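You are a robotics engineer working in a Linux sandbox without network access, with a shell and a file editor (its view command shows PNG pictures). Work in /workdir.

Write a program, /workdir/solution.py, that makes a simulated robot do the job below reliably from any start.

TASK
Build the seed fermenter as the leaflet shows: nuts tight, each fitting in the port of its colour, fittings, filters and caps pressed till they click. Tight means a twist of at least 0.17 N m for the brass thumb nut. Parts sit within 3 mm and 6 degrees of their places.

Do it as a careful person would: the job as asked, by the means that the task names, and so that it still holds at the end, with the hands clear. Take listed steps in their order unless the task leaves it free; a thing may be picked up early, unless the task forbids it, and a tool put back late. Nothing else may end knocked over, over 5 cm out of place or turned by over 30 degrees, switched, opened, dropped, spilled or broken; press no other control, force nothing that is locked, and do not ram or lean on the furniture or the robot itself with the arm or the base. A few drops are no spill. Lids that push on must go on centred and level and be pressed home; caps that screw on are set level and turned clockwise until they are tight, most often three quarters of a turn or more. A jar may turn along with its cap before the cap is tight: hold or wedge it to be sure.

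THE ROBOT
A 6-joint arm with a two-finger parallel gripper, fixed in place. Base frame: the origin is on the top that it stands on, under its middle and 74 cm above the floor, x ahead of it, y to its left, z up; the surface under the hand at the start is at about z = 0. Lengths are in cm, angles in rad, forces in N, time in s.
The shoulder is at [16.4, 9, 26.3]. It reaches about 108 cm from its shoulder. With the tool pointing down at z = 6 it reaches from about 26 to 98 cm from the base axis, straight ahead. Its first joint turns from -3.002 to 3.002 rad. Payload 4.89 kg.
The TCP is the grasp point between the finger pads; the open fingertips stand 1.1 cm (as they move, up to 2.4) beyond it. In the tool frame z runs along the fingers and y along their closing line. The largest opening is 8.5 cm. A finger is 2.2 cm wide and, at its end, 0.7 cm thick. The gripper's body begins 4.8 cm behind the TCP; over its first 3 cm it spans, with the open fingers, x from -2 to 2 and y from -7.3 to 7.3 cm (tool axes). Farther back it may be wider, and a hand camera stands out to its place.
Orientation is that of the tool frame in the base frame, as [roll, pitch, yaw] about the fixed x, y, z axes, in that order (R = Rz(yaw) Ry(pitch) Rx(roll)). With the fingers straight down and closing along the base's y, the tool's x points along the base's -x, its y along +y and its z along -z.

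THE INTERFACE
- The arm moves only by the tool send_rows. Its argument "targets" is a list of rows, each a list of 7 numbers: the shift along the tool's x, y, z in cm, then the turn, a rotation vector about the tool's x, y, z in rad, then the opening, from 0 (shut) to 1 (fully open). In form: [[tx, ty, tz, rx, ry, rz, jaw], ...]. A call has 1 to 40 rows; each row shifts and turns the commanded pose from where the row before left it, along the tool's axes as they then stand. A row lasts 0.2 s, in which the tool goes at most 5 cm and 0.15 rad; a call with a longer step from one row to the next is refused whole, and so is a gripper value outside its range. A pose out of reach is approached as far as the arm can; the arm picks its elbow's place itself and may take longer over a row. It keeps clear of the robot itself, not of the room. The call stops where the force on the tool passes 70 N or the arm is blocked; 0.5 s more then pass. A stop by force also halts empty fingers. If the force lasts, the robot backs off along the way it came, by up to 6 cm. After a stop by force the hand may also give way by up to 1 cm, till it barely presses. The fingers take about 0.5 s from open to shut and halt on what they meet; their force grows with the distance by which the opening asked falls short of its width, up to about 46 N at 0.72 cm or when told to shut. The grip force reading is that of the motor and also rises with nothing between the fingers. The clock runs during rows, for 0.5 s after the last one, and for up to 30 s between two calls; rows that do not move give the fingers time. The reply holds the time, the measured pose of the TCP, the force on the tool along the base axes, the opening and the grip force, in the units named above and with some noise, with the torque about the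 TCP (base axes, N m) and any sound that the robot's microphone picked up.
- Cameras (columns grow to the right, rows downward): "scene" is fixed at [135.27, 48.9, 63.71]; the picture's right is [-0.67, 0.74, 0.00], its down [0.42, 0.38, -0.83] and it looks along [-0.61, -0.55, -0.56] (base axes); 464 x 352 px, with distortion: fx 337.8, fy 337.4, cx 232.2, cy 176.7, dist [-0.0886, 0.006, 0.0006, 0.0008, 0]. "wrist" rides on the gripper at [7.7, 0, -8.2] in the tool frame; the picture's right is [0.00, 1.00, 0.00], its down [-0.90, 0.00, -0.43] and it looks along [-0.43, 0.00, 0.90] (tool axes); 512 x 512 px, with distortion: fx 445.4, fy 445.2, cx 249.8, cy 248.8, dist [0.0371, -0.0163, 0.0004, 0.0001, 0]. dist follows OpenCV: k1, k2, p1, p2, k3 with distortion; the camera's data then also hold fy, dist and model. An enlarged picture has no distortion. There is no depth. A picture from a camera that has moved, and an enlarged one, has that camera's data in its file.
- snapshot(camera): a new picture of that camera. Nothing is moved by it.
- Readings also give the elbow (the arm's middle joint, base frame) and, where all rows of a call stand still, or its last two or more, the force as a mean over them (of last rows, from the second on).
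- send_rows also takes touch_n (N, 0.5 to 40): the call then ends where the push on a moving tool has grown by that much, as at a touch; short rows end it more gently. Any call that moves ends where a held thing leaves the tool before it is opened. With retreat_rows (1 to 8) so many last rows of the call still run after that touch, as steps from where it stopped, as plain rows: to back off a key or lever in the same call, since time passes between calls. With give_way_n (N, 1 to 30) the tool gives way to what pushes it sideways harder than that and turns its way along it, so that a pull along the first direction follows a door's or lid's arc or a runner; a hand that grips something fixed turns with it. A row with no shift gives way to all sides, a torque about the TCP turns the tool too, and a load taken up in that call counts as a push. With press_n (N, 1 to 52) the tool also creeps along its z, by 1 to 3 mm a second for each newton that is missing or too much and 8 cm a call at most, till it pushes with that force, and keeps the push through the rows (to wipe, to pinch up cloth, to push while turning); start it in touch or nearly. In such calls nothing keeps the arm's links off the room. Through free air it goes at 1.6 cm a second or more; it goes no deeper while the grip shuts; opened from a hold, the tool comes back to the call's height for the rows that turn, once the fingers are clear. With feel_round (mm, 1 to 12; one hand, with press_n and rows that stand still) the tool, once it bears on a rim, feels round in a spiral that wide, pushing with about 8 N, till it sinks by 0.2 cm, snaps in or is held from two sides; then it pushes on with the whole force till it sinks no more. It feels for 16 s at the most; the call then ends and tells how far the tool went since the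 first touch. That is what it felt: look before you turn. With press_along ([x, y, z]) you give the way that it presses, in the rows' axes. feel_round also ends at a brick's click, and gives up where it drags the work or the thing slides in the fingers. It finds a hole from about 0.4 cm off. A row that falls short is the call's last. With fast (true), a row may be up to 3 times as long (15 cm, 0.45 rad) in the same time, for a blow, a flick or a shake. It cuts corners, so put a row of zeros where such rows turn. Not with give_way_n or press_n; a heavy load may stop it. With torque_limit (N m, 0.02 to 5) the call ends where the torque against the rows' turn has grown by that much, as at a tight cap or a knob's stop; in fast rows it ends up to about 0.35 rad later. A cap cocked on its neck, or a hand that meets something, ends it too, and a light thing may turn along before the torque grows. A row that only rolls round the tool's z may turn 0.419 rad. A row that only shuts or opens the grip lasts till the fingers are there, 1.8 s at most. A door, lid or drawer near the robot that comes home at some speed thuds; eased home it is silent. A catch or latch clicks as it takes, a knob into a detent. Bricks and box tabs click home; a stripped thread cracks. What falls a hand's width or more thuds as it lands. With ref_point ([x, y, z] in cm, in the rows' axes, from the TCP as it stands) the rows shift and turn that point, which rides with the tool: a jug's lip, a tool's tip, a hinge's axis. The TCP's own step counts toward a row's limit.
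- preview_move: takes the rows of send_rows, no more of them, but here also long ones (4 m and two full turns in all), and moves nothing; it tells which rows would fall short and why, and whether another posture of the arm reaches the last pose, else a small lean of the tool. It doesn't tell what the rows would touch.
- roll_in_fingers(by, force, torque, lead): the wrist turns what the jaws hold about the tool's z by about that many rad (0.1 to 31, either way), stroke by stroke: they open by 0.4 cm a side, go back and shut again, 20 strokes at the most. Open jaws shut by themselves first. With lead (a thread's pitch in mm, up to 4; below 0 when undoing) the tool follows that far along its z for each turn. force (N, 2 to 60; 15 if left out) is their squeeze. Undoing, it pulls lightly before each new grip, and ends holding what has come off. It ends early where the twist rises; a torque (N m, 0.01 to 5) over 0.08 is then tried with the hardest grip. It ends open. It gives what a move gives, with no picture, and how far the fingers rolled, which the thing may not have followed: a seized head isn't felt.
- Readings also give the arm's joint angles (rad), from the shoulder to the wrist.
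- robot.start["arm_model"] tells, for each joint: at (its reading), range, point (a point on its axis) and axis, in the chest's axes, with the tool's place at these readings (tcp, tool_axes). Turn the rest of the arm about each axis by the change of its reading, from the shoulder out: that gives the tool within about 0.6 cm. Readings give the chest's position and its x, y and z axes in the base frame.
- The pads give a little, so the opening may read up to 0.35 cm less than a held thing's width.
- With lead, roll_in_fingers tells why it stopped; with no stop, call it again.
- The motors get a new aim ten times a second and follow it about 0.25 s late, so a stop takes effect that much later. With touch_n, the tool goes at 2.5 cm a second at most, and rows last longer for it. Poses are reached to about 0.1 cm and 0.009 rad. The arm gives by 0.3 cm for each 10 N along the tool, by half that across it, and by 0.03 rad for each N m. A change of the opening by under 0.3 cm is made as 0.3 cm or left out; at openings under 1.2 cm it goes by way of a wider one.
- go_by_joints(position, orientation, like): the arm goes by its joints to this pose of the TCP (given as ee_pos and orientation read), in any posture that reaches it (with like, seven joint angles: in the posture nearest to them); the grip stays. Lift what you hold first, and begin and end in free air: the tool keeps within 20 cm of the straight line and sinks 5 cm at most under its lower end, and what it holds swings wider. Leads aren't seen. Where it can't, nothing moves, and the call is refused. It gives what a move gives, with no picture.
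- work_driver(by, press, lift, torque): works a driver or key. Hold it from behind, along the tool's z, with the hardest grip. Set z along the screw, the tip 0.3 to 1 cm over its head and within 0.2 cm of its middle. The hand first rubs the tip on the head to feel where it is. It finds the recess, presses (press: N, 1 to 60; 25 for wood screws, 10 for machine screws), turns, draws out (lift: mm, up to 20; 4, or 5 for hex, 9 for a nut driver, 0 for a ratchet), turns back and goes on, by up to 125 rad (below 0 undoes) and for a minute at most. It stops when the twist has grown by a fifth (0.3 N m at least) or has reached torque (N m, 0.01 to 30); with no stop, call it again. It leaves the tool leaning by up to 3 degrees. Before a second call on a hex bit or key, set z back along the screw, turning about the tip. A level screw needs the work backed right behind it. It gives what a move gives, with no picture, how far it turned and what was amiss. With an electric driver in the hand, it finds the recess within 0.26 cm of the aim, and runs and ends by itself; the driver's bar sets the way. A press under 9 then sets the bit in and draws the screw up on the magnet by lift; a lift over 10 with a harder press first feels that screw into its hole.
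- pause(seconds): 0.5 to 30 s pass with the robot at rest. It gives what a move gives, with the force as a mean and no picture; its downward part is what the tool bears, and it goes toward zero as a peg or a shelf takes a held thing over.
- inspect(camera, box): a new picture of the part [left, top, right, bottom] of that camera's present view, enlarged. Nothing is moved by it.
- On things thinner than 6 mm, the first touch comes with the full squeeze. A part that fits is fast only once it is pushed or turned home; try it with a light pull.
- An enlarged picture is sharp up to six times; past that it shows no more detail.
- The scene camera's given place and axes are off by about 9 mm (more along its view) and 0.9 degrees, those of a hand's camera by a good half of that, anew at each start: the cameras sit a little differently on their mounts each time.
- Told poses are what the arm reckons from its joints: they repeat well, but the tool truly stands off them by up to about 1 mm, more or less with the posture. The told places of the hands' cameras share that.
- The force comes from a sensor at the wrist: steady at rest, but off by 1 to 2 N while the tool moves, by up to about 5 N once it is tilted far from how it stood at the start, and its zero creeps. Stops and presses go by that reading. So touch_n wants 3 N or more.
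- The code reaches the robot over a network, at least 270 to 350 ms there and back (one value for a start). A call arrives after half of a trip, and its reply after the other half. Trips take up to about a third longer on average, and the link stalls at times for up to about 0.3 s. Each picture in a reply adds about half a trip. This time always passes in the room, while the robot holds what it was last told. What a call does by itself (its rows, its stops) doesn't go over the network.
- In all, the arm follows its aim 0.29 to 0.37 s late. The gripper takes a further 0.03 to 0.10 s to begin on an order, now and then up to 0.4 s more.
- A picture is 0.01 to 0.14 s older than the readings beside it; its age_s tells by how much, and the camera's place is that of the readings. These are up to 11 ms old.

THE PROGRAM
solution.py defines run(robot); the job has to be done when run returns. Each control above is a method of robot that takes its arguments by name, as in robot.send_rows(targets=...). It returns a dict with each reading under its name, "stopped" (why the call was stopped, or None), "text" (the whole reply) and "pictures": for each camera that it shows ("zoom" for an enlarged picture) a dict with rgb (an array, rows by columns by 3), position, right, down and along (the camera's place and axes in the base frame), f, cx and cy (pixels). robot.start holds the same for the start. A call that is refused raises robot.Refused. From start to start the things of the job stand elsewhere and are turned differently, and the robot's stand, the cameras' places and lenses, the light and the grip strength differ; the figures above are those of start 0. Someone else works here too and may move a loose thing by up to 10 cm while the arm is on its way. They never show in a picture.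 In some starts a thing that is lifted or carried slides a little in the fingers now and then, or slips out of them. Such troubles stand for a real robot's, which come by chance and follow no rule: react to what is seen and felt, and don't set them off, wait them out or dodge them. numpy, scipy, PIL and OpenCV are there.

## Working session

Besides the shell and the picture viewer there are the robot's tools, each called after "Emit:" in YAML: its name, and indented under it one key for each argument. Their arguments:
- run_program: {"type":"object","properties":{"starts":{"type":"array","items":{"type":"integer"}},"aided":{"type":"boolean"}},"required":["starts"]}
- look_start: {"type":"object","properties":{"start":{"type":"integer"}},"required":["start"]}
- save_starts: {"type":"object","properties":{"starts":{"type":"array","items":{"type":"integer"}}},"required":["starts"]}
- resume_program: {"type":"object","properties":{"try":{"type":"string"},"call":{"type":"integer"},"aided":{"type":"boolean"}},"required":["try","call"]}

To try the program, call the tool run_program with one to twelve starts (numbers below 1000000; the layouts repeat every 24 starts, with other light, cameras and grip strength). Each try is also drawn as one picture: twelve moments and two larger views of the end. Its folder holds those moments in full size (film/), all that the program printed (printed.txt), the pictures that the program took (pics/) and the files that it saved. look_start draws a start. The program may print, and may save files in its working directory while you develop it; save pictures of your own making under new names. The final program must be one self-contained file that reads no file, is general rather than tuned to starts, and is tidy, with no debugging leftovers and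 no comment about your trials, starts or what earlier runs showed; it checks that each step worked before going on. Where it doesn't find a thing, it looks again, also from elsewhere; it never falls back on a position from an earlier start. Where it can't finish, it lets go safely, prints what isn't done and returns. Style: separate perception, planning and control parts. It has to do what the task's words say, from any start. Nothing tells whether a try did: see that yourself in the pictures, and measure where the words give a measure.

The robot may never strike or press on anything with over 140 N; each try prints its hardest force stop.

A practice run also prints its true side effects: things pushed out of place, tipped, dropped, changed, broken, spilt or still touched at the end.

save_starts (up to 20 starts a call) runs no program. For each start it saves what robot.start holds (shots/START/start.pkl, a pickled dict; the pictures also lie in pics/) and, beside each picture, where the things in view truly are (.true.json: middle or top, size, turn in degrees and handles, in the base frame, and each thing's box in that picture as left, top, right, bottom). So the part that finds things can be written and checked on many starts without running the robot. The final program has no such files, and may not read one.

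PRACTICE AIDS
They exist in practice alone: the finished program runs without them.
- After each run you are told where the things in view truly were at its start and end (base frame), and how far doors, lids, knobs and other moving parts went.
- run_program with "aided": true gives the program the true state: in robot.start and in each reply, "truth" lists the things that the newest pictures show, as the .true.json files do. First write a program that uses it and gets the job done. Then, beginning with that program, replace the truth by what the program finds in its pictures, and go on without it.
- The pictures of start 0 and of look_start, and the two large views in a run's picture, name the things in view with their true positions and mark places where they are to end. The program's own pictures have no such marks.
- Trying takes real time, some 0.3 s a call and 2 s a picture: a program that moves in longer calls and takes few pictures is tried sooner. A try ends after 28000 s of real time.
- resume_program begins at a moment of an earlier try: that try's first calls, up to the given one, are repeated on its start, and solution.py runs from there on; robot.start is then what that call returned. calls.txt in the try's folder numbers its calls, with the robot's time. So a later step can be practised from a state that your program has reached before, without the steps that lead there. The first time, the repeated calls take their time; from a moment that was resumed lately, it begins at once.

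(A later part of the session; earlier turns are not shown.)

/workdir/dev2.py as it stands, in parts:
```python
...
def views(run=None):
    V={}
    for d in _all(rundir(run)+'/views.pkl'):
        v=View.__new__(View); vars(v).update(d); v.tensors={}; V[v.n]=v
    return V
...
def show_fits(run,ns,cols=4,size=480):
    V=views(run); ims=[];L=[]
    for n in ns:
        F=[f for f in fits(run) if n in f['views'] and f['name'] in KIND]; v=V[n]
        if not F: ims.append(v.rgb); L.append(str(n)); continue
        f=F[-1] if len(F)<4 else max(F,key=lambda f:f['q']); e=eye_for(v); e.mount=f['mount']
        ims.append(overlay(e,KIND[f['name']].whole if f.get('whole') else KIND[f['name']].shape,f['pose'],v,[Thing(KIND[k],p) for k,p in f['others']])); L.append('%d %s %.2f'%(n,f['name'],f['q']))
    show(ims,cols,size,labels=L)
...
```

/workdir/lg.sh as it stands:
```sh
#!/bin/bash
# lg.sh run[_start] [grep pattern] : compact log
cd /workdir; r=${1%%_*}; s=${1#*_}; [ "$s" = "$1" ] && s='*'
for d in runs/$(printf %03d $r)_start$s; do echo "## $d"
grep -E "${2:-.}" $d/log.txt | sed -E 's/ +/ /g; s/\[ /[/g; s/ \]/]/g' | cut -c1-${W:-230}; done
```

View /workdir/runs/023_start3/film.png

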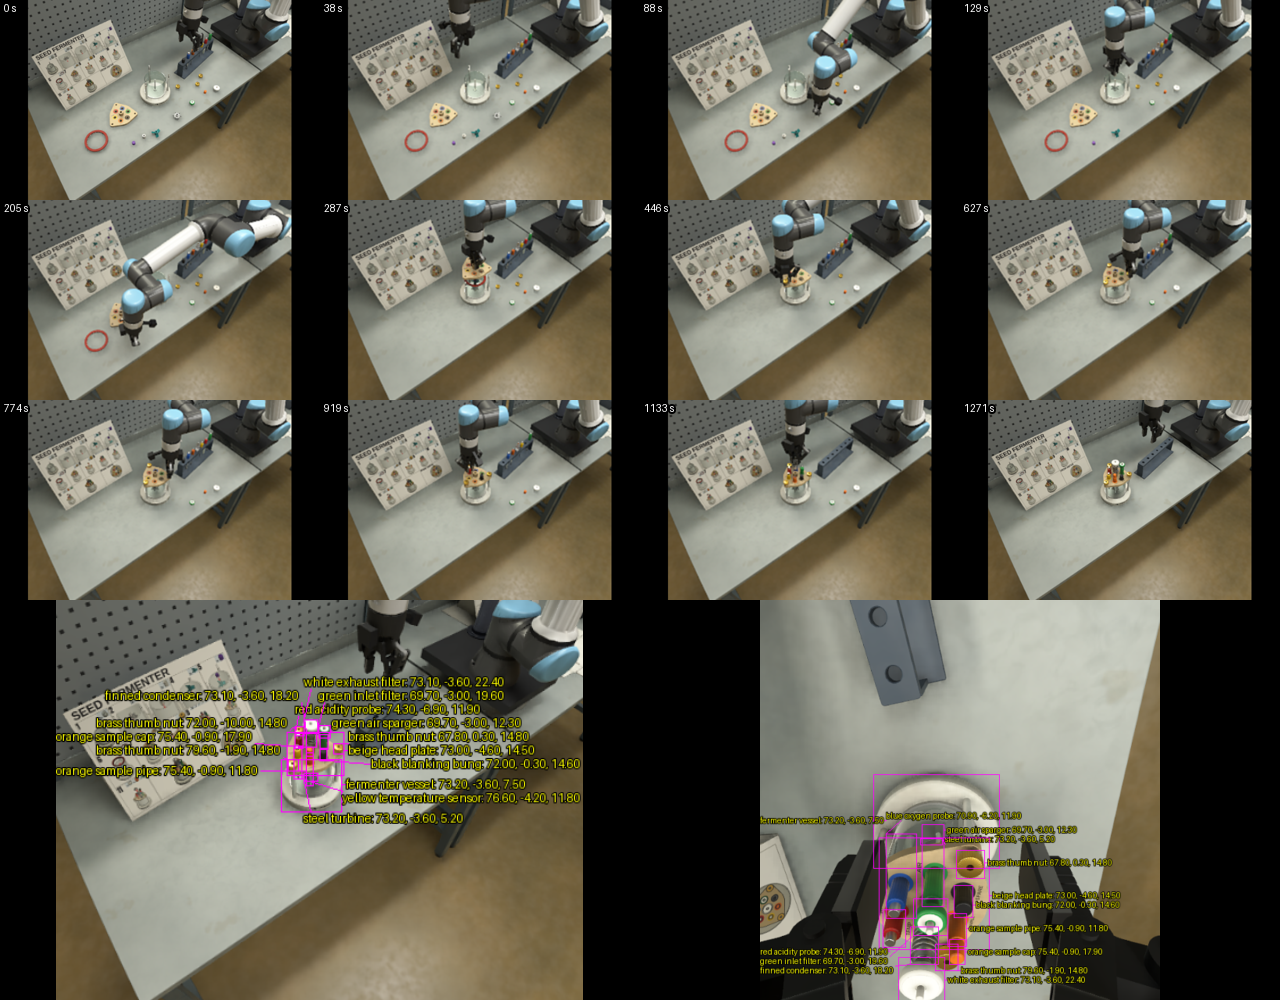

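```bash
cd /workdir && W=200 ./lg.sh 23_4 | awk -F'[[|]' '$2>=66 && $2<=170' | grep -v "fit vessel" | cut -c1-200 | head -70
```

```text
[69|83] fit turbine [69] q 0.69 d [-0.013 0.025 0.008 0.529 0.245 0.036] at [70.944 -2.148 12.094 -0.87 -0.401 0.798]
[71|85] fit turbine [71] q 0.69 d [-0.01 0.023 0.012 0.38 0.177 0.008] at [70.91 -2.194 12.166 -0.237 -0.176 0.804]
[72|88] send_rows 8 [0.04 0. 1.46] {'touch_n': 7} -> z 15.16 F [0.2, -0.3, -0.4] T [0.05, 0.01, 0.01] o 1.44 g 60.1 
[72|88] lower to 6.80 got 6.84
[73|92] send_rows 13 [0.22 0. 5.03] {'touch_n': 8} -> z 10.18 F [0.2, -3.1, 1.0] T [-0.05, -0.02, 0.01] o 1.44 g 59.8 
[73|92] lower to 1.80 got 1.86
[76|95] fit turbine [76] q 0.79 d [0.027 -0.029 -0.041 0.093 0.077 -0.275] at [70.952 -2.242 3.863 -0.094 -0.077 5.643]
[76|95] gauge turbine -0.04 [([70.9, -2.2, 5.2], [4.0, 6.4], 0)]
[76|95] == CHECKPOINT 1 thread_on sleeve real 95s t 103.3
[76|95] grasp sleeve yaw -50 tilt 0 0.3s
[79|98] fit sleeve [79] q 0.98 d [-0.137 0.099 0.002 0. 0. 0.] at [90.313 15.372 0.028 0. 0. 0.]
[81|100] send_rows 4 [0. -0.06 1.56] {'touch_n': 6} -> z 3.60 F [0.1, 0.2, 0.3] T [-0.02, 0.0, 0.02] o 2.72 g 0.1 
[82|100] fit sleeve [82] q 0.92 d [-0.016 0.045 0.008 0. 0. 0.] at [90.297 15.416 0.036 0. 0. 0.]
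[82|100] fit sleeve [79, 82] q 0.86 d [0.046 -0.068 -0.099 0. 0. 0.] at [90.342 15.348 -0.063 0. 0. 0.]
[85|104] fit sleeve [85] q 0.85 d [-0.006 0.076 0.036 0.342 0.239 0.002] at [90.337 15.419 2.492 -0.356 -0.242 0.021]
[87|109] fit sleeve [87] q 0.81 d [-0.005 0.017 0.036 -0.183 -0.109 0.] at [70.889 -2.207 14.641 0.621 -0.015 -14.118]
[91|113] fit sleeve [91] q 0.88 d [-0.003 0.009 0.016 -0.05 -0.044 -0.001] at [70.925 -2.111 12.09 -0.093 0.276 -14.122]
[93|116] fit sleeve [93] q 0.86 d [-0.001 0.003 0.006 -0.019 -0.028 -0.] at [70.941 -2.274 12.14 0.114 -0.173 -14.59]
[95|118] fit sleeve [95] q 0.86 d [-0. 0.002 0.002 0.015 -0.009 -0.] at [70.913 -2.142 12.112 0.094 -0.15 -14.09]
[96|121] send_rows 7 [-0.06 -0.03 1.4] {'touch_n': 7} -> z 14.94 F [0.1, -0.3, 1.0] T [0.03, 0.03, 0.01] o 1.44 g 60.0 stopped in row 7: the force on the tool changed by as much as was aske 
[96|121] lower to 4.40 got 5.05
[96|121] !! TROUBLE the sleeve does not go on the spindle
[100|129] fit sleeve [100] q 0.90 d [-0.003 0.003 -0.001 0.087 0.062 0.001] at [90.329 15.314 0.522 -0.331 -0.192 -0.206]
[101|131] send_rows 3 [0.04 0.03 0.89] {'touch_n': 5} -> z 3.60 F [0.6, -0.3, 0.9] T [0.03, 0.07, 0.0] o 1.44 g 60.1 stopped in row 3: the force on the tool changed by as much as was aske 
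[101|131] lower to -0.30 got 0.08
[103|133] grasp sleeve yaw -50 tilt 0 0.3s
[106|135] fit sleeve [106] q 0.98 d [-0. 0.002 0.013 0. 0. 0.] at [90.409 15.402 0.033 0.248 0.008 -0.198]
[108|137] send_rows 4 [0.02 0.03 1.52] {'touch_n': 6} -> z 3.59 F [-0.1, -0.2, 0.1] T [0.03, -0.01, -0.02] o 2.72 g 0.0 
[109|137] fit sleeve [109] q 0.91 d [0.005 0.016 0.014 0. 0. 0.] at [90.414 15.418 0.047 0.248 0.008 -0.198]
[109|137] fit sleeve [106, 109] q 0.94 d [-0.003 -0.009 -0.006 0. 0. 0.] at [90.411 15.409 0.04 0.248 0.008 -0.198]
[112|141] fit sleeve [112] q 0.88 d [-0.006 0.007 -0.015 0.342 0.23 -0.001] at [90.383 15.387 2.5 -0.114 -0.264 -0.236]
[114|145] fit sleeve [114] q 0.80 d [-0.002 0.003 0.013 -0.074 -0.071 0.] at [70.896 -2.148 14.541 0.005 -0.074 -14.325]
[118|150] fit sleeve [118] q 0.84 d [-0.001 0.004 0.005 0.019 -0.022 0.] at [70.946 -2.244 12.033 -0.02 -0.085 -14.35]
[119|153] send_rows 7 [0.06 -0.01 1.32] {'touch_n': 7} -> z 14.97 F [-0.2, 0.1, 0.8] T [0.05, 0.04, 0.03] o 1.44 g 59.9 stopped in row 7: the force on the tool changed by as much as was aske 
[119|153] lower to 4.40 got 5.05
[119|153] !! TROUBLE the sleeve does not go on the spindle
[123|161] fit sleeve [123] q 0.86 d [-0.001 0.003 -0.002 0.092 0.042 0.] at [90.331 15.39 0.619 0.196 0.08 -0.37]
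[125|163] fit sleeve [125] q 0.84 d [0.001 -0.001 -0.003 0.034 0.003 0.] at [90.45 15.454 0.683 0.141 0.065 -0.368]
[126|165] send_rows 4 [0.01 -0.05 0.94] {'touch_n': 5} -> z 3.63 F [-0.2, 0.0, 0.8] T [0.03, -0.03, 0.0] o 1.44 g 59.9 stopped in row 4: the force on the tool changed by as much as was aske 
[126|165] lower to -0.30 got -0.02
[128|167] grasp sleeve yaw -50 tilt 0 0.3s
[131|169] fit sleeve [131] q 0.98 d [-0.011 0.029 0.01 0. 0. 0.] at [90.445 15.35 0.034 0.185 0.17 0.073]
[133|171] send_rows 4 [0.04 -0.01 1.44] {'touch_n': 6} -> z 3.63 F [-0.1, -0.3, 0.5] T [0.06, -0.03, 0.01] o 2.72 g 0.1 
[134|171] fit sleeve [134] q 0.91 d [-0.013 -0.044 0.023 0. 0. 0.] at [90.432 15.306 0.057 0.185 0.17 0.073]
[134|171] fit sleeve [131, 134] q 0.70 d [-0.026 0.078 0.089 0. 0. 0.] at [90.405 15.384 0.146 0.185 0.17 0.073]
[137|175] fit sleeve [137] q 0.91 d [0.041 -0.006 -0.064 0.21 0.146 0.] at [90.472 15.388 2.62 -0.04 0.012 -0.43]
[139|180] fit sleeve [139] q 0.80 d [0.012 -0.018 -0.03 0.057 0.01 -0.] at [70.936 -2.316 14.474 -0.056 -0.171 -13.981]
[143|184] fit sleeve [143] q 0.84 d [0.004 -0.006 -0.012 0.047 0.001 0.] at [70.923 -2.195 12.126 -0.141 -0.196 -13.998]
[144|187] send_rows 8 [0. -0.02 1.4] {'touch_n': 7} -> z 14.94 F [-0.2, -0.1, 0.7] T [0.06, 0.05, 0.0] o 1.44 g 59.3 stopped in row 8: the force on the tool changed by as much as was aske 
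[144|187] lower to 4.40 got 5.02
[144|187] !! TROUBLE the sleeve does not go on the spindle
[148|194] fit sleeve [148] q 0.82 d [0.001 0. -0.009 0.138 0.105 -0.] at [90.414 15.404 0.768 0.12 -0.041 -0.026]
[149|196] send_rows 4 [0.01 -0.02 0.92] {'touch_n': 5} -> z 3.66 F [-1.2, -0.4, 4.5] T [0.1, -0.01, 0.01] o 1.44 g 60.0 
[149|196] lower to -0.30 got -0.09
[151|199] grasp sleeve yaw -50 tilt 0 0.3s
[154|201] fit sleeve [154] q 0.99 d [0.038 -0.012 -0.012 0. 0. 0.] at [90.496 15.386 0.04 0.133 0.033 0.41]
[156|202] send_rows 4 [-0.01 0.02 1.53] {'touch_n': 6} -> z 3.54 F [0.3, -0.4, 0.3] T [0.06, 0.03, 0.02] o 2.72 g 0.0 
[157|203] fit sleeve [157] q 0.92 d [-0.032 0.005 0.012 0. 0. 0.] at [90.464 15.39 0.052 0.133 0.033 0.41]
[157|203] fit sleeve [154, 157] q 0.92 d [0.041 -0.025 -0.057 0. 0. 0.] at [90.505 15.365 -0.005 0.133 0.033 0.41]
[160|206] fit sleeve [160] q 0.85 d [-0.038 0.012 -0.007 0.327 0.257 -0.003] at [90.449 15.374 2.51 -0.185 -0.21 0.392]
[162|210] fit sleeve [162] q 0.79 d [-0.007 0.009 0.021 -0.078 -0.053 0.001] at [70.86 -2.215 14.496 -0.12 -0.102 -14.269]
[166|215] fit sleeve [166] q 0.83 d [-0.002 0.004 0.007 -0.028 -0.027 0.] at [70.943 -2.188 12.113 -0.099 -0.063 -14.245]
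[167|218] send_rows 8 [-0.01 -0.02 1.4] {'touch_n': 7} -> z 14.25 F [0.3, -0.4, 0.2] T [0.07, 0.05, 0.01] o 1.44 g 59.8 
[167|218] lower to 4.40 got 4.39
[168|222] send_rows 11 [0.02 0. 4.19] {'touch_n': 8} -> z 10.09 F [0.0, 0.4, 0.4] T [0.03, 0.1, 0.02] o 1.44 g 59.3 
[168|222] lower to 0.20 got 0.23
```

```bash
cd /workdir && W=210 ./lg.sh 23_1 | awk -F'[[|]' '$2>=335 && $2<=445' | grep -v "fit " | cut -c1-210 | head -70
```

```text
[336|712] gauge thumb nut 0.58 [([65.0, -5.2, 15.4], [14.5, 16.2], 0)]
[338|735] send_rows 16 [0. 0. 0.1] {'torque_limit': 0.08} -> z 17.50 F [1.6, 1.5, 0.7] T [0.13, -0.11, 0.03] o 2.33 g 20.0 
[341|743] send_rows 1 [0.01 -0.04 -0.14] {'touch_n': 8} -> z 17.62 F [-0.8, -0.4, 0.1] T [0.04, -0.1, 0.0] o 3.25 g 0.0 
[342|744] gauge thumb nut 0.49 [([65.0, -5.2, 15.3], [14.4, 16.1], 0)]
[344|774] send_rows 16 [0. 0. 0.1] {'torque_limit': 0.08} -> z 17.56 F [-5.2, -0.3, 2.2] T [-0.02, -0.04, 0.03] o 2.33 g 20.5 
[347|783] gauge thumb nut 0.39 [([65.0, -5.2, 15.2], [14.3, 16.0], 0)]
[349|814] send_rows 16 [0. 0. 0.1] {'torque_limit': 0.08} -> z 17.43 F [-1.1, -0.6, 0.4] T [0.01, -0.13, 0.0] o 2.4 g 20.7 
[352|819] gauge thumb nut 0.29 [([65.0, -5.2, 15.1], [14.2, 15.9], 0)]
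[354|851] send_rows 16 [0. 0. 0.1] {'torque_limit': 0.08} -> z 17.32 F [-0.8, -0.5, 0.8] T [-0.03, -0.12, 0.03] o 2.4 g 20.6 
[357|856] gauge thumb nut 0.22 [([65.0, -5.2, 15.0], [14.1, 15.8], 0)]
[359|886] send_rows 16 [0. 0. 0.1] {'torque_limit': 0.08} -> z 17.24 F [-1.0, -0.8, 0.5] T [0.01, -0.12, 0.04] o 2.35 g 20.5 
[362|891] gauge thumb nut 0.13 [([65.0, -5.2, 14.9], [14.0, 15.7], 0)]
[364|912] send_rows 12 [0. 0. 0.1] {'torque_limit': 0.08} -> z 17.19 F [0.1, 0.4, 0.9] T [-0.04, -0.01, -0.09] o 2.33 g 20.3 stopped in row 9: the torque grew by the amount asked; the commanded p 
[365|914] == CHECKPOINT 9 tighten thumb nut real 914s t 672.5
[370|920] send_rows 6 [-0.01 0.03 2.9] {'touch_n': 8} -> z 17.19 F [-0.7, 0.1, 0.5] T [-0.02, -0.08, 0.02] o 3.25 g 0.1 
[371|921] gauge thumb nut 0.03 [([65.0, -5.2, 14.8], [14.0, 15.7], 0)]
[373|929] send_rows 16 [0. 0. 0.1] {'torque_limit': 0.08} -> z 17.13 F [0.2, -0.2, 1.0] T [0.04, -0.03, -0.12] o 2.33 g 16.8 stopped in row 4: the torque grew by the amount asked; the commanded p 
[375|954] roll_in_fingers 1 [0 0 0] {'by': 6.0, 'force': 15, 'torque': 0.25, 'lead': 1.0} -> z 17.13 F [-0.55, -0.12, 0.52] T [-0.02, -0.07, 0.02] o 3.52 g 0.0 the twist at the wrist rose to the torque asked fo
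[377|955] gauge thumb nut 0.06 [([64.9, -5.2, 14.8], [14.0, 15.7], 0)]
[377|955] == CHECKPOINT 10 tighten thumb nut real 955s t 701.5
[382|959] send_rows 6 [0.03 0.01 2.86] {'touch_n': 8} -> z 17.11 F [0.0, -0.2, 0.7] T [0.0, 0.02, 0.02] o 3.25 g 0.1 
[383|960] gauge thumb nut 0.08 [([76.9, -4.5, 14.9], [14.0, 15.7], 0)]
[385|971] send_rows 16 [0. 0. 0.1] {'torque_limit': 0.08} -> z 17.08 F [-1.1, 0.1, 0.3] T [0.01, -0.12, -0.05] o 2.33 g 20.5 stopped in row 7: the torque grew by the amount asked; the commanded p 
[387|1010] roll_in_fingers 1 [0 0 0] {'by': 6.0, 'force': 15, 'torque': 0.25, 'lead': 1.0} -> z 17.08 F [-0.46, -0.27, 0.49] T [0.04, -0.04, -0.01] o 3.52 g 0.0 the twist at the wrist rose to the torque asked f
[389|1012] gauge thumb nut 0.01 [([76.9, -4.5, 14.8], [14.0, 15.7], 0)]
[389|1012] == CHECKPOINT 11 tighten thumb nut real 1012s t 731.8
[394|1016] send_rows 6 [0.02 -0.02 2.88] {'touch_n': 8} -> z 16.58 F [-0.3, -0.1, 0.4] T [-0.02, -0.01, 0.02] o 3.25 g 0.1 
[397|1020] gauge thumb nut 0.21 [([71.5, -14.2, 15.2], [14.3, 16.0], 0)]
[399|1023] send_rows 16 [0. 0. 0.1] {'torque_limit': 0.08} -> z 26.12 F [-0.2, -0.2, 0.0] T [0.0, 0.01, 0.0] o 2.25 g 0.2 ['out of reach, approached as far as the arm can: row 10 (row 10: joint 6 at its end (1 
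[402|1028] send_rows 18 [0.61 -0.61 8.83] {'touch_n': 8} -> z 17.24 F [-0.2, -0.3, 0.7] T [0.0, -0.02, 0.01] o 3.33 g 0.0 
[403|1028] gauge thumb nut -0.52 [([71.5, -14.2, 15.2], [14.3, 16.0], 0)]
[406|1078] roll_in_fingers 1 [0 0 0] {'by': 6.0, 'force': 15, 'torque': 0.25, 'lead': 1.0} -> z 17.19 F [-0.77, -0.33, 0.47] T [0.06, -0.09, 0.0] o 3.55 g 0.1 ['fingers rolled: 6.004', 'strokes: 3']
[406|1078] !! TROUBLE a nut does not get tight
[413|1086] send_rows 6 [0.02 0.07 2.95] {'touch_n': 8} -> z 16.53 F [-0.8, -0.2, 0.8] T [0.0, -0.08, 0.03] o 3.27 g 0.1 
[414|1087] gauge thumb nut -0.59 [([71.5, -14.2, 15.1], [14.2, 15.9], 0)]
[417|1143] roll_in_fingers 1 [0 0 0] {'by': 6.0, 'force': 15, 'torque': 0.25, 'lead': 1.0} -> z 16.45 F [-0.31, 0.09, 0.31] T [-0.06, -0.03, 0.0] o 3.48 g 0.0 ['fingers rolled: 6.004', 'strokes: 3']
[417|1143] !! TROUBLE a nut does not get tight
[424|1151] send_rows 6 [-0.05 0.03 2.96] {'touch_n': 8} -> z 16.42 F [-0.2, 0.1, 0.8] T [-0.03, -0.01, 0.02] o 3.27 g 0.1 
[425|1152] gauge thumb nut -0.67 [([71.4, -14.2, 15.0], [14.1, 15.8], 0)]
[428|1221] roll_in_fingers 1 [0 0 0] {'by': 6.0, 'force': 15, 'torque': 0.25, 'lead': 1.0} -> z 16.36 F [-0.57, 0.35, 0.54] T [-0.09, -0.07, 0.01] o 3.52 g 0.0 ['fingers rolled: 6.004', 'strokes: 3']
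[428|1221] !! TROUBLE a nut does not get tight
[435|1229] send_rows 6 [-0.04 -0.03 2.89] {'touch_n': 8} -> z 16.41 F [0.0, -0.3, 0.6] T [0.01, 0.01, 0.02] o 3.33 g 0.1 
[438|1233] gauge thumb nut -0.08 [([71.4, -14.3, 14.9], [14.0, 15.7], 0)]
[440|1235] send_rows 16 [0. 0. 0.1] {'torque_limit': 0.08} -> z 25.94 F [-0.4, 0.2, 0.1] T [-0.04, -0.02, 0.01] o 2.25 g 0.0 ['out of reach, approached as far as the arm can: row 10 (row 10: joint 6 at its end 
[443|1240] send_rows 19 [0.56 -0.6 8.97] {'touch_n': 8} -> z 16.97 F [-0.4, 0.2, 0.4] T [-0.05, -0.04, 0.01] o 3.33 g 0.1 
```

```bash
cd /workdir && W=210 ./lg.sh 23_2 | awk -F'[[|]' '$2>=268 && $2<=348' | cut -c1-190 | head -70
```

```text
[268|559] fit thumb nut [268] q 0.80 d [-0.013 0.009 -0. 0.101 0.072 0.] at [77.721 1.063 18.173 -0.153 0.242 0.531]
[270|561] fit head plate [270] q 0.86 d [-0.173 -0.131 -0.003 0. 0. 1.084] at [71.102 -0.301 12.827 -0.009 -0.066 166.485]
[270|561] fit head plate [269, 270] q 0.79 d [-0.008 0.008 -0.009 -0. -0. -0.102] at [71.094 -0.293 12.818 -0.009 -0.066 166.383]
[272|564] fit thumb nut [272] q 0.73 d [-0.001 -0. -0.003 -0.012 -0.008 0.] at [77.558 1.008 15.68 0.194 -0.097 1.036]
[273|571] send_rows 11 [0.02 0. 1.07] {'touch_n': 5} -> z 17.55 F [0.5, 0.2, -1.3] T [-0.07, -0.14, 0.03] o 2.31 g 43.8 stopped in row 11: the force on the tool changed by as much as was ask
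[273|571] lower to 0.60 got 0.57
[276|575] fit thumb nut [276] q 0.59 d [0.037 0.044 -0.192 -0.026 0.023 -0.] at [77.604 1.054 14.384 0.017 -0.09 1.383]
[276|575] gauge thumb nut 0.38 [([77.8, 0.9, 15.4], [14.6, 16.3], 0)]
[279|578] fit head plate [279] q 0.62 d [-0.107 -0.061 0.008 0. 0. 1.796] at [70.987 -0.354 12.826 -0.007 -0.066 168.179]
[281|579] send_rows 6 [-0.24 -0.1 2.94] {'touch_n': 8} -> z 17.31 F [-0.1, 0.6, 0.7] T [-0.08, -0.02, 0.03] o 3.23 g 0.1 
[282|580] fit thumb nut [282] q 0.40 d [0.001 -0.009 -0.137 0.007 0.005 -0.] at [77.417 1.141 14.255 -0.014 -0.072 3.179]
[282|580] gauge thumb nut 0.24 [([77.8, 0.9, 15.4], [14.6, 16.3], 0)]
[284|597] send_rows 16 [0. 0. 0.1] {'torque_limit': 0.08} -> z 17.23 F [2.3, 0.2, 0.9] T [-0.13, -0.14, 0.04] o 2.31 g 14.6 
[287|602] fit thumb nut [287] q 0.15 d [0.001 0.003 -0.041 -0.004 0.003 -0.] at [77.416 1.154 14.214 -0.003 -0.069 3.179]
[289|606] fit thumb nut [289] q 0.27 d [0.008 -0.014 0.759 0.004 0.002 -0.] at [77.423 1.137 15.014 -0.012 -0.069 3.179]
[291|608] fit thumb nut [291] q 0.11 d [-0.005 -0.001 -0.029 -0.001 -0.004 0.] at [77.41 1.149 14.226 -0.007 -0.063 3.179]
[293|612] fit thumb nut [293] q 0.10 d [0.003 -0. -0.639 0.001 -0.001 0.] at [77.418 1.151 13.615 -0.008 -0.066 3.179]
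[293|612] !! TROUBLE the thumb nut is not where it was
[298|618] fit thumb nut [298] q 0.36 d [0.003 0.001 0.836 -0.006 0.003 0.] at [77.418 1.152 15.355 -0.001 -0.07 3.179]
[298|618] gauge thumb nut 1.34 [([77.9, 1.2, 15.4], [14.5, 16.2], 0)]
[301|622] fit head plate [301] q 0.61 d [0.139 0.135 0.002 0. 0. 0.743] at [71.127 -0.218 12.828 -0.006 -0.067 168.922]
[303|623] send_rows 6 [0.08 -0.23 2.86] {'touch_n': 8} -> z 18.29 F [-0.3, -0.4, 0.6] T [0.04, -0.04, 0.02] o 3.28 g 0.0 
[304|624] fit thumb nut [304] q 0.27 d [0.005 0.005 -0.145 -0.004 0.003 -0.] at [77.54 1.374 15.212 -0.003 -0.069 3.922]
[306|627] fit thumb nut [306] q 0.27 d [-0.003 -0.014 0.023 0.009 0.001 -0.] at [77.533 1.355 15.38 -0.015 -0.068 3.922]
[308|630] fit thumb nut [308] q 0.11 d [0.004 0.003 0.639 -0. -0.002 0.] at [77.54 1.372 15.996 -0.006 -0.065 3.922]
[310|635] fit thumb nut [310] q 0.12 d [0.007 0.002 -0.496 -0.001 0.004 0.] at [77.543 1.371 14.861 -0.005 -0.071 3.922]
[310|635] !! TROUBLE the thumb nut is not where it was
[315|640] fit thumb nut [315] q 0.24 d [0.001 -0.004 0.76 0.001 -0. 0.] at [77.536 1.365 15.281 -0.008 -0.066 3.922]
[317|641] fit thumb nut [317] q 0.30 d [0.005 -0.011 0.742 0.01 0.003 0.] at [77.54 1.359 15.263 -0.017 -0.07 3.922]
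[319|644] fit thumb nut [319] q 0.50 d [0.043 0.037 -0.749 -0.014 0.019 0.] at [77.578 1.407 13.772 0.008 -0.086 3.922]
[319|644] gauge thumb nut -0.25 [([77.9, 1.2, 15.4], [14.5, 16.2], 0)]
[322|647] fit head plate [322] q 0.62 d [-0.039 -0.04 0.003 0. 0. 0.341] at [71.087 -0.259 12.831 -0.006 -0.067 169.263]
[324|649] send_rows 6 [-0.08 0. 2.93] {'touch_n': 8} -> z 16.74 F [0.1, -0.2, 1.0] T [0.01, -0.02, 0.01] o 3.28 g 0.1 
[325|650] fit thumb nut [325] q 0.39 d [0.004 -0.013 0.431 0.007 0.007 0.] at [77.489 1.354 14.206 -0.013 -0.074 4.263]
[325|650] gauge thumb nut 0.18 [([77.9, 1.2, 15.4], [14.5, 16.2], 0)]
[327|672] send_rows 16 [0. 0. 0.1] {'torque_limit': 0.08} -> z 16.75 F [6.7, 0.7, -0.9] T [0.07, -0.06, 0.02] o 2.29 g 3.0 stopped in row 12: the held thing left the tool; the commanded pose
[328|678] == CHECKPOINT 8 screw_on thumb nut real 678s t 578.5
[328|679] grasp thumb nut yaw -75 tilt 0 0.4s
[331|685] fit thumb nut [331] q 0.69 d [0.008 -0.128 -0.02 0. 0. 0.] at [51.946 -0.467 -0.012 0. 0. 0.]
[333|687] send_rows 5 [-0.04 -0.1 1.83] {'touch_n': 6} -> z 2.95 F [0.3, -0.3, 0.5] T [0.02, 0.02, 0.01] o 3.59 g 0.0 
[334|687] fit thumb nut [334] q 0.67 d [0.014 0.004 0.058 0. 0. 0.] at [51.959 -0.463 0.046 0. 0. 0.]
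[334|687] fit thumb nut [331, 334] q 0.63 d [-0.011 0.019 0.017 0. 0. 0.] at [51.948 -0.444 0.063 0. 0. 0.]
[337|691] fit thumb nut [337] q 0.70 d [-0.026 -0.03 -0.046 0.532 0.143 -0.002] at [51.929 -0.466 2.459 -0.52 -0.108 -0.001]
[339|695] fit thumb nut [339] q 0.73 d [0.003 -0.016 -0.021 -0.012 -0.003 -0.] at [65.666 3.65 18.164 -0.189 0.188 9.285]
[341|697] fit head plate [341] q 0.64 d [0.38 -0.179 -0.019 -0. -0. -4.637] at [71.467 -0.438 12.812 -0.011 -0.066 164.626]
[341|697] fit head plate [340, 341] q 0.55 d [0.009 -0.012 -0.017 -0. -0. -0.017] at [71.476 -0.449 12.794 -0.011 -0.066 164.609]
[343|700] fit thumb nut [343] q 0.67 d [0.004 -0.009 -0.013 -0.009 -0.003 0.] at [66.427 3.784 15.561 0.13 -0.202 4.526]
[344|703] send_rows 10 [0.03 0.03 0.96] {'touch_n': 5} -> z 17.99 F [0.0, -0.2, 0.9] T [0.0, -0.01, 0.02] o 2.35 g 43.5 stopped in row 10: the force on the tool changed by as much as was ask
[344|703] lower to 0.60 got 1.01
[344|703] !! TROUBLE a nut does not go on its stud
[348|711] fit thumb nut [348] q 0.73 d [0.001 -0.002 -0.005 0.145 0.041 -0.] at [52.032 -0.474 0.715 -0.254 -0.026 -0.112]
```

```bash
cd /workdir && W=170 ./lg.sh 23_1 "fit head|gauge thumb|CHECK.*nut|gauge head" | awk -F'[[|]' '$2<=440' | cut -c1-150 | awk 'NR<=32 || NR>46'; python3 - <<'E'
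from dev2 import *
show_fits((23,1),[383,392,395,397,403,414,425,436],4,450)
E
```

```text
## runs/023_start1
[167|239] fit head plate [167] q 0.91 d [0.002 -0.012 0.008 0. 0. -0.055] at [90.959 -7.063 0.078 0. 0. -154.823]
[170|241] fit head plate [170] q 0.91 d [-0.017 -0.029 -0.026 0. 0. 0.007] at [90.942 -7.092 0.052 0. 0. -154.816]
[170|242] fit head plate [167, 170] q 0.91 d [0.017 0.013 -0.011 0. 0. 0.042] at [90.959 -7.079 0.04 0. 0. -154.774]
[173|246] fit head plate [173] q 0.87 d [-0.026 -0.007 -0.009 0.001 0.06 -0.155] at [90.911 -7.062 2.593 -0.007 -0.052 -154.61]
[175|250] fit head plate [175] q 0.93 d [-0.001 -0.001 0.002 0.012 0.008 -0.009] at [71.074 -7.475 18.036 0.015 -0.222 -176.862]
[177|252] fit head plate [177] q 0.90 d [0.001 -0. -0. 0.004 -0.012 0.005] at [71.109 -7.474 15.706 -0.075 0.514 -176.836]
[181|262] fit head plate [181] q 0.89 d [0.035 0.015 -0.03 0.15 0.027 0.184] at [71.09 -7.459 12.872 -0.15 -0.028 -176.743]
[181|262] gauge head plate 0.11 [([71.2, -8.6, 14.5], [12.8, 16.2], 0)]
[181|262] == CHECKPOINT 6 screw_on thumb nut real 262s t 278.9
[194|277] fit head plate [194] q 0.90 d [0.033 -0.02 0.017 -0. -0. 0.002] at [71.123 -7.479 12.889 -0.15 -0.028 -176.742]
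[194|277] fit head plate [193, 194] q 0.93 d [0.004 0.004 -0.006 0. -0. 0.043] at [71.127 -7.475 12.883 -0.15 -0.028 -176.698]
[200|289] gauge thumb nut 0.51 [([71.5, -14.2, 15.4], [14.6, 16.3], 0)]
[203|293] fit head plate [203] q 0.85 d [-0.037 0.019 0.003 0. 0. -0.074] at [71.09 -7.457 12.886 -0.15 -0.028 -176.772]
[208|299] gauge thumb nut 0.58 [([71.5, -14.2, 15.4], [14.6, 16.3], 0)]
[214|308] gauge thumb nut 0.68 [([71.5, -14.2, 15.4], [14.6, 16.3], 0)]
[220|336] gauge thumb nut 0.58 [([71.5, -14.2, 15.4], [14.5, 16.2], 0)]
[225|368] gauge thumb nut 0.45 [([71.5, -14.2, 15.3], [14.4, 16.1], 0)]
[232|401] gauge thumb nut 0.27 [([71.5, -14.2, 15.2], [14.3, 16.0], 0)]
[240|413] gauge thumb nut 0.24 [([71.5, -14.2, 15.2], [14.3, 16.0], 0)]
[246|421] gauge thumb nut -0.51 [([71.5, -14.2, 15.2], [14.3, 16.0], 0)]
[248|427] == CHECKPOINT 7 screw_on thumb nut real 427s t 427.3
[261|444] fit head plate [261] q 0.86 d [-0.038 -0.049 -0.003 -0. -0. -0.03] at [71.052 -7.505 12.883 -0.15 -0.028 -176.802]
[261|444] fit head plate [260, 261] q 0.87 d [0.001 0.001 0.004 0. -0. 0.036] at [71.053 -7.504 12.887 -0.15 -0.028 -176.766]
[267|458] gauge thumb nut 0.59 [([76.9, -4.5, 15.4], [14.6, 16.3], 0)]
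[270|460] fit head plate [270] q 0.91 d [0.024 0.017 -0.005 -0. 0. -0.049] at [71.077 -7.487 12.882 -0.15 -0.027 -176.815]
[273|463] gauge thumb nut 0.62 [([76.9, -4.5, 15.4], [14.6, 16.3], 0)]
[279|490] gauge thumb nut 0.55 [([76.9, -4.5, 15.4], [14.5, 16.2], 0)]
[284|513] gauge thumb nut 0.47 [([76.9, -4.5, 15.3], [14.4, 16.1], 0)]
[289|542] gauge thumb nut 0.34 [([76.9, -4.5, 15.2], [14.3, 16.0], 0)]
[294|571] gauge thumb nut 0.27 [([76.9, -4.5, 15.1], [14.2, 15.9], 0)]
[299|607] gauge thumb nut 0.19 [([76.9, -4.5, 15.0], [14.1, 15.8], 0)]
[368|918] fit head plate [368] q 0.91 d [-0.012 0.027 0.015 -0. -0. 0.055] at [71.099 -7.485 12.891 -0.15 -0.028 -176.729]
[371|921] gauge thumb nut 0.03 [([65.0, -5.2, 14.8], [14.0, 15.7], 0)]
[377|955] gauge thumb nut 0.06 [([64.9, -5.2, 14.8], [14.0, 15.7], 0)]
[377|955] == CHECKPOINT 10 tighten thumb nut real 955s t 701.5
[380|958] fit head plate [380] q 0.90 d [-0.037 -0.005 -0.008 -0. -0. -0.017] at [71.062 -7.489 12.883 -0.15 -0.028 -176.746]
[383|960] gauge thumb nut 0.08 [([76.9, -4.5, 14.9], [14.0, 15.7], 0)]
[389|1012] gauge thumb nut 0.01 [([76.9, -4.5, 14.8], [14.0, 15.7], 0)]
[389|1012] == CHECKPOINT 11 tighten thumb nut real 1012s t 731.8
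[392|1014] fit head plate [392] q 0.87 d [0.05 0.028 0.002 0. -0. 0.014] at [71.112 -7.461 12.885 -0.15 -0.028 -176.731]
[397|1020] gauge thumb nut 0.21 [([71.5, -14.2, 15.2], [14.3, 16.0], 0)]
[403|1028] gauge thumb nut -0.52 [([71.5, -14.2, 15.2], [14.3, 16.0], 0)]
[411|1084] fit head plate [411] q 0.89 d [-0.02 -0.01 0.003 0. -0. -0.03] at [71.093 -7.472 12.888 -0.15 -0.028 -176.762]
[414|1087] gauge thumb nut -0.59 [([71.5, -14.2, 15.1], [14.2, 15.9], 0)]
[422|1149] fit head plate [422] q 0.90 d [0.002 -0.025 -0.014 -0. -0. -0.028] at [71.095 -7.496 12.874 -0.15 -0.028 -176.789]
[425|1152] gauge thumb nut -0.67 [([71.4, -14.2, 15.0], [14.1, 15.8], 0)]
[433|1227] fit head plate [433] q 0.91 d [-0.004 0.016 0.003 -0. 0. -0.043] at [71.091 -7.48 12.877 -0.15 -0.027 -176.832]
[438|1233] gauge thumb nut -0.08 [([71.4, -14.3, 14.9], [14.0, 15.7], 0)]
```

View /workdir/v/a.png

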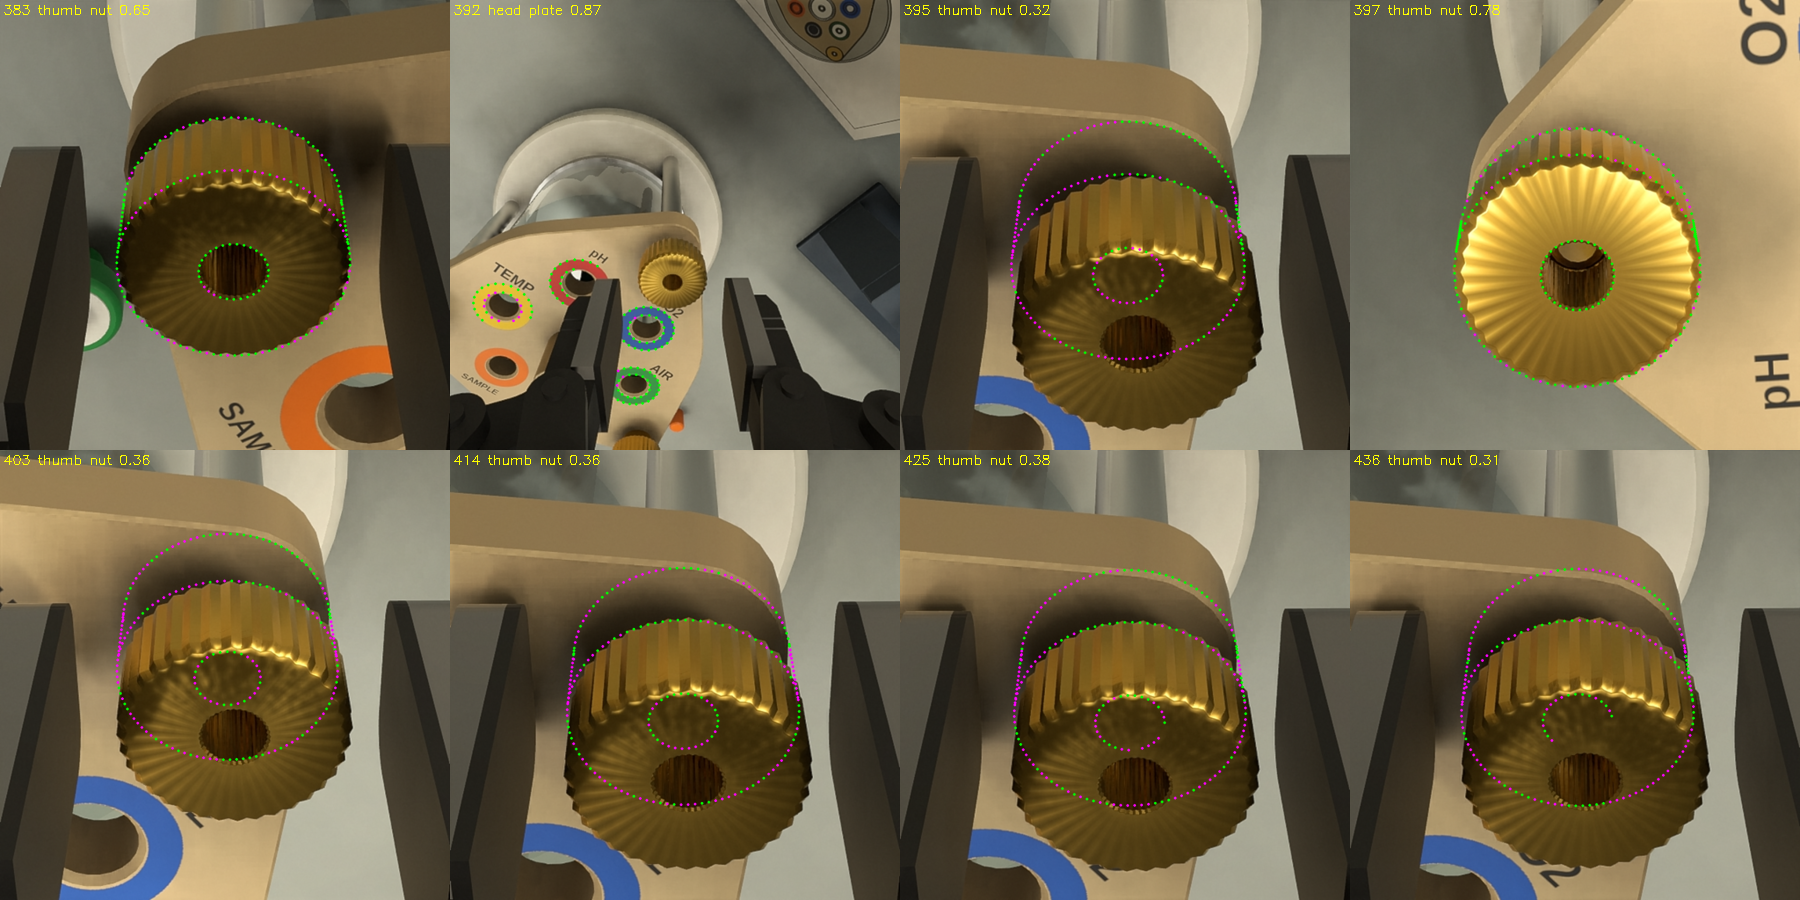

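```bash
cd /workdir && W=170 ./lg.sh 23_4 "fit head|gauge thumb|CHECK.*nut|gauge head|TROUBLE|lower|fit thumb|roll_in|torque" | awk -F'[[|]' '$2>=380 && $2<=430' | cut -c1-170;  W=170 ./lg.sh 23_5 | awk -F'[[|]' '$2>=170 && $2<=192' | cut -c1-170; python3 - <<'E'
from dev2 import *
V=views((23,4)); print([n for n in V if 395<n<430])
show_fits((23,4),[n for n in V if 400<n<430][:8],4,400)
E
```

```text
[380|756] send_rows 16 [0. 0. 0.1] {'torque_limit': 0.08} -> z 17.31 F [4.3, 1.7, 0.6] T [-0.02, -0.05, 0.03] o 2.32 g 16.9 
[383|761] fit thumb nut [383] q 0.74 d [0.007 0.031 -0.078 -0.027 -0.014 0.] at [76.772 0.607 14.239 -0.054 0.157 -113.553]
[383|761] gauge thumb nut 0.18 [([76.9, 0.6, 15.1], [14.2, 15.9], 0)]
[385|782] send_rows 16 [0. 0. 0.1] {'torque_limit': 0.08} -> z 17.21 F [7.2, 1.6, 0.9] T [0.11, -0.16, 0.03] o 2.32 g 17.7 
[388|788] fit thumb nut [388] q 0.75 d [0.014 0.029 -0.116 -0.022 -0.007 -0.] at [76.779 0.605 14.122 -0.059 0.151 -113.553]
[388|788] gauge thumb nut 0.07 [([76.9, 0.6, 15.0], [14.1, 15.8], 0)]
[390|795] send_rows 3 [0. 0. 0.1] {'torque_limit': 0.08} -> z 17.16 F [1.7, 3.4, 2.4] T [0.11, 0.04, 0.04] o 2.36 g 16.7 
[391|798] == CHECKPOINT 8 screw_on thumb nut real 798s t 649.1
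[394|802] fit thumb nut [394] q 0.61 d [-0.085 0.051 -0.063 0. 0. 0.] at [50.003 2.872 -0.038 0. 0. 0.]
[397|804] fit thumb nut [397] q 0.61 d [0.011 -0.048 0.041 0. 0. 0.] at [50.014 2.824 0.003 0. 0. 0.]
[397|804] fit thumb nut [394, 397] q 0.60 d [-0.035 0.061 -0.092 0. 0. 0.] at [49.979 2.886 -0.089 0. 0. 0.]
[400|808] fit thumb nut [400] q 0.68 d [-0.019 -0.02 -0.001 -0.167 -0.198 -0.] at [49.937 2.899 2.433 0.157 0.177 -0.011]
[402|812] fit thumb nut [402] q 0.74 d [-0.011 -0.006 -0.008 -0.009 -0.019 -0.] at [64.797 0.262 17.941 -0.292 0.221 1.318]
[404|813] fit head plate [404] q 0.88 d [0.084 -0.039 0.047 0. -0. -0.893] at [70.942 -2.4 12.885 -0.078 0.145 -179.446]
[404|813] fit head plate [403, 404] q 0.88 d [-0.004 -0.004 0.03 0. 0. 0.001] at [70.938 -2.405 12.915 -0.078 0.145 -179.445]
[406|816] fit thumb nut [406] q 0.72 d [0. 0.002 0.001 0.076 0.087 -0.] at [64.893 0.306 15.761 -0.162 -0.305 0.831]
[407|820] lower to 0.60 got 0.82
[410|824] fit thumb nut [410] q 0.07 d [-0. 0.002 0.496 -0.001 -0.001 0.] at [64.924 0.326 15.425 -0.077 0.146 0.555]
[412|827] fit thumb nut [412] q 0.13 d [-0.005 0.014 -0.25 -0.011 -0.003 -0.] at [64.92 0.338 14.679 -0.067 0.148 0.555]
[414|829] fit thumb nut [414] q 0.04 d [-0.002 0.002 0.623 -0.002 -0.002 -0.] at [64.922 0.326 15.551 -0.077 0.147 0.555]
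[416|834] fit thumb nut [416] q 0.04 d [-0.002 0. 0.287 0. -0.001 0.] at [64.922 0.324 15.216 -0.078 0.146 0.555]
[416|834] !! TROUBLE the thumb nut is not where it was
[421|838] fit thumb nut [421] q 0.25 d [-0.007 0.016 -1.018 -0.006 -0.001 -0.] at [64.919 0.34 13.586 -0.072 0.146 0.555]
[423|840] fit thumb nut [423] q 0.25 d [-0.007 0.013 -1.027 -0.006 -0.002 0.] at [64.918 0.337 13.577 -0.072 0.147 0.555]
[425|842] fit thumb nut [425] q 0.05 d [0.009 0.006 -0.294 -0.002 0.004 0.] at [64.934 0.33 14.31 -0.076 0.141 0.555]
[427|846] fit thumb nut [427] q 0.14 d [0.01 -0.005 -0.837 0.001 0.004 -0.] at [64.935 0.32 13.767 -0.08 0.141 0.555]
[427|846] !! TROUBLE the thumb nut is not where it was
[170|248] fit head plate [170] q 0.94 d [0.021 -0.031 -0.013 0.032 -0.387 0.587] at [89.323 -6.482 2.478 0.265 -0.023 179.766]
[172|253] fit head plate [172] q 0.94 d [0.001 -0.004 -0. 0.02 -0.011 0.03] at [70.008 -5.094 17.91 -0.199 0.225 172.29]
[174|256] fit head plate [174] q 0.93 d [-0. -0. 0.001 0.024 -0.007 0.019] at [70.12 -5.124 15.612 0.075 -0.155 171.816]
[175|263] send_rows 21 [-0.01 -0.03 3.08] {'touch_n': 5} -> z 16.97 F [0.4, -0.1, -2.1] T [0.01, 0.08, 0.01] o 2.12 g 52.0 stopped in row 21: the force on the tool change
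[175|263] lower to -0.20 got 0.10
[178|267] fit head plate [178] q 0.88 d [0.014 0.019 0.01 -0.034 0.113 0.672] at [70.125 -5.132 12.84 0.035 -0.113 172.866]
[178|267] gauge head plate 0.13 [([70.1, -6.3, 14.5], [12.8, 16.2], 0)]
[178|267] == CHECKPOINT 6 screw_on thumb nut real 267s t 285.4
[178|268] grasp thumb nut yaw -20 tilt 0 0.4s
[181|271] fit thumb nut [181] q 0.60 d [0.067 -0.021 -0.018 0. 0. 0.] at [63.498 6.954 0.008 0. 0. 0.]
[183|272] send_rows 5 [0.03 -0.01 1.79] {'touch_n': 6} -> z 2.96 F [0.0, 0.1, 0.4] T [-0.01, -0.01, 0.02] o 3.55 g 0.2 
[184|273] fit thumb nut [184] q 0.61 d [0.005 0.021 0.001 0. 0. 0.] at [63.503 6.975 0.009 0. 0. 0.]
[184|273] fit thumb nut [181, 184] q 0.61 d [0.007 -0.022 -0.023 0. 0. 0.] at [63.51 6.953 -0.014 0. 0. 0.]
[187|277] fit thumb nut [187] q 0.73 d [0.005 0.012 -0.014 0.203 0.544 -0.001] at [63.498 6.945 2.448 -0.207 -0.579 -0.006]
[187|277] !! TROUBLE there is no clear way
[191|284] fit thumb nut [191] q 0.73 d [0.002 0.003 -0.002 0.012 0.036 -0.] at [63.485 6.994 0.615 0.186 -0.292 0.495]
[192|287] send_rows 4 [-0.02 -0.04 0.93] {'touch_n': 5} -> z 2.96 F [-0.1, 0.2, 0.3] T [-0.03, -0.05, 0.02] o 2.33 g 51.5 stopped in row 4: the force on the tool changed 
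[192|287] lower to -0.30 got -0.01
[397, 400, 402, 403, 404, 406, 410, 412, 414, 416, 421, 423, 425, 427, 429]
```

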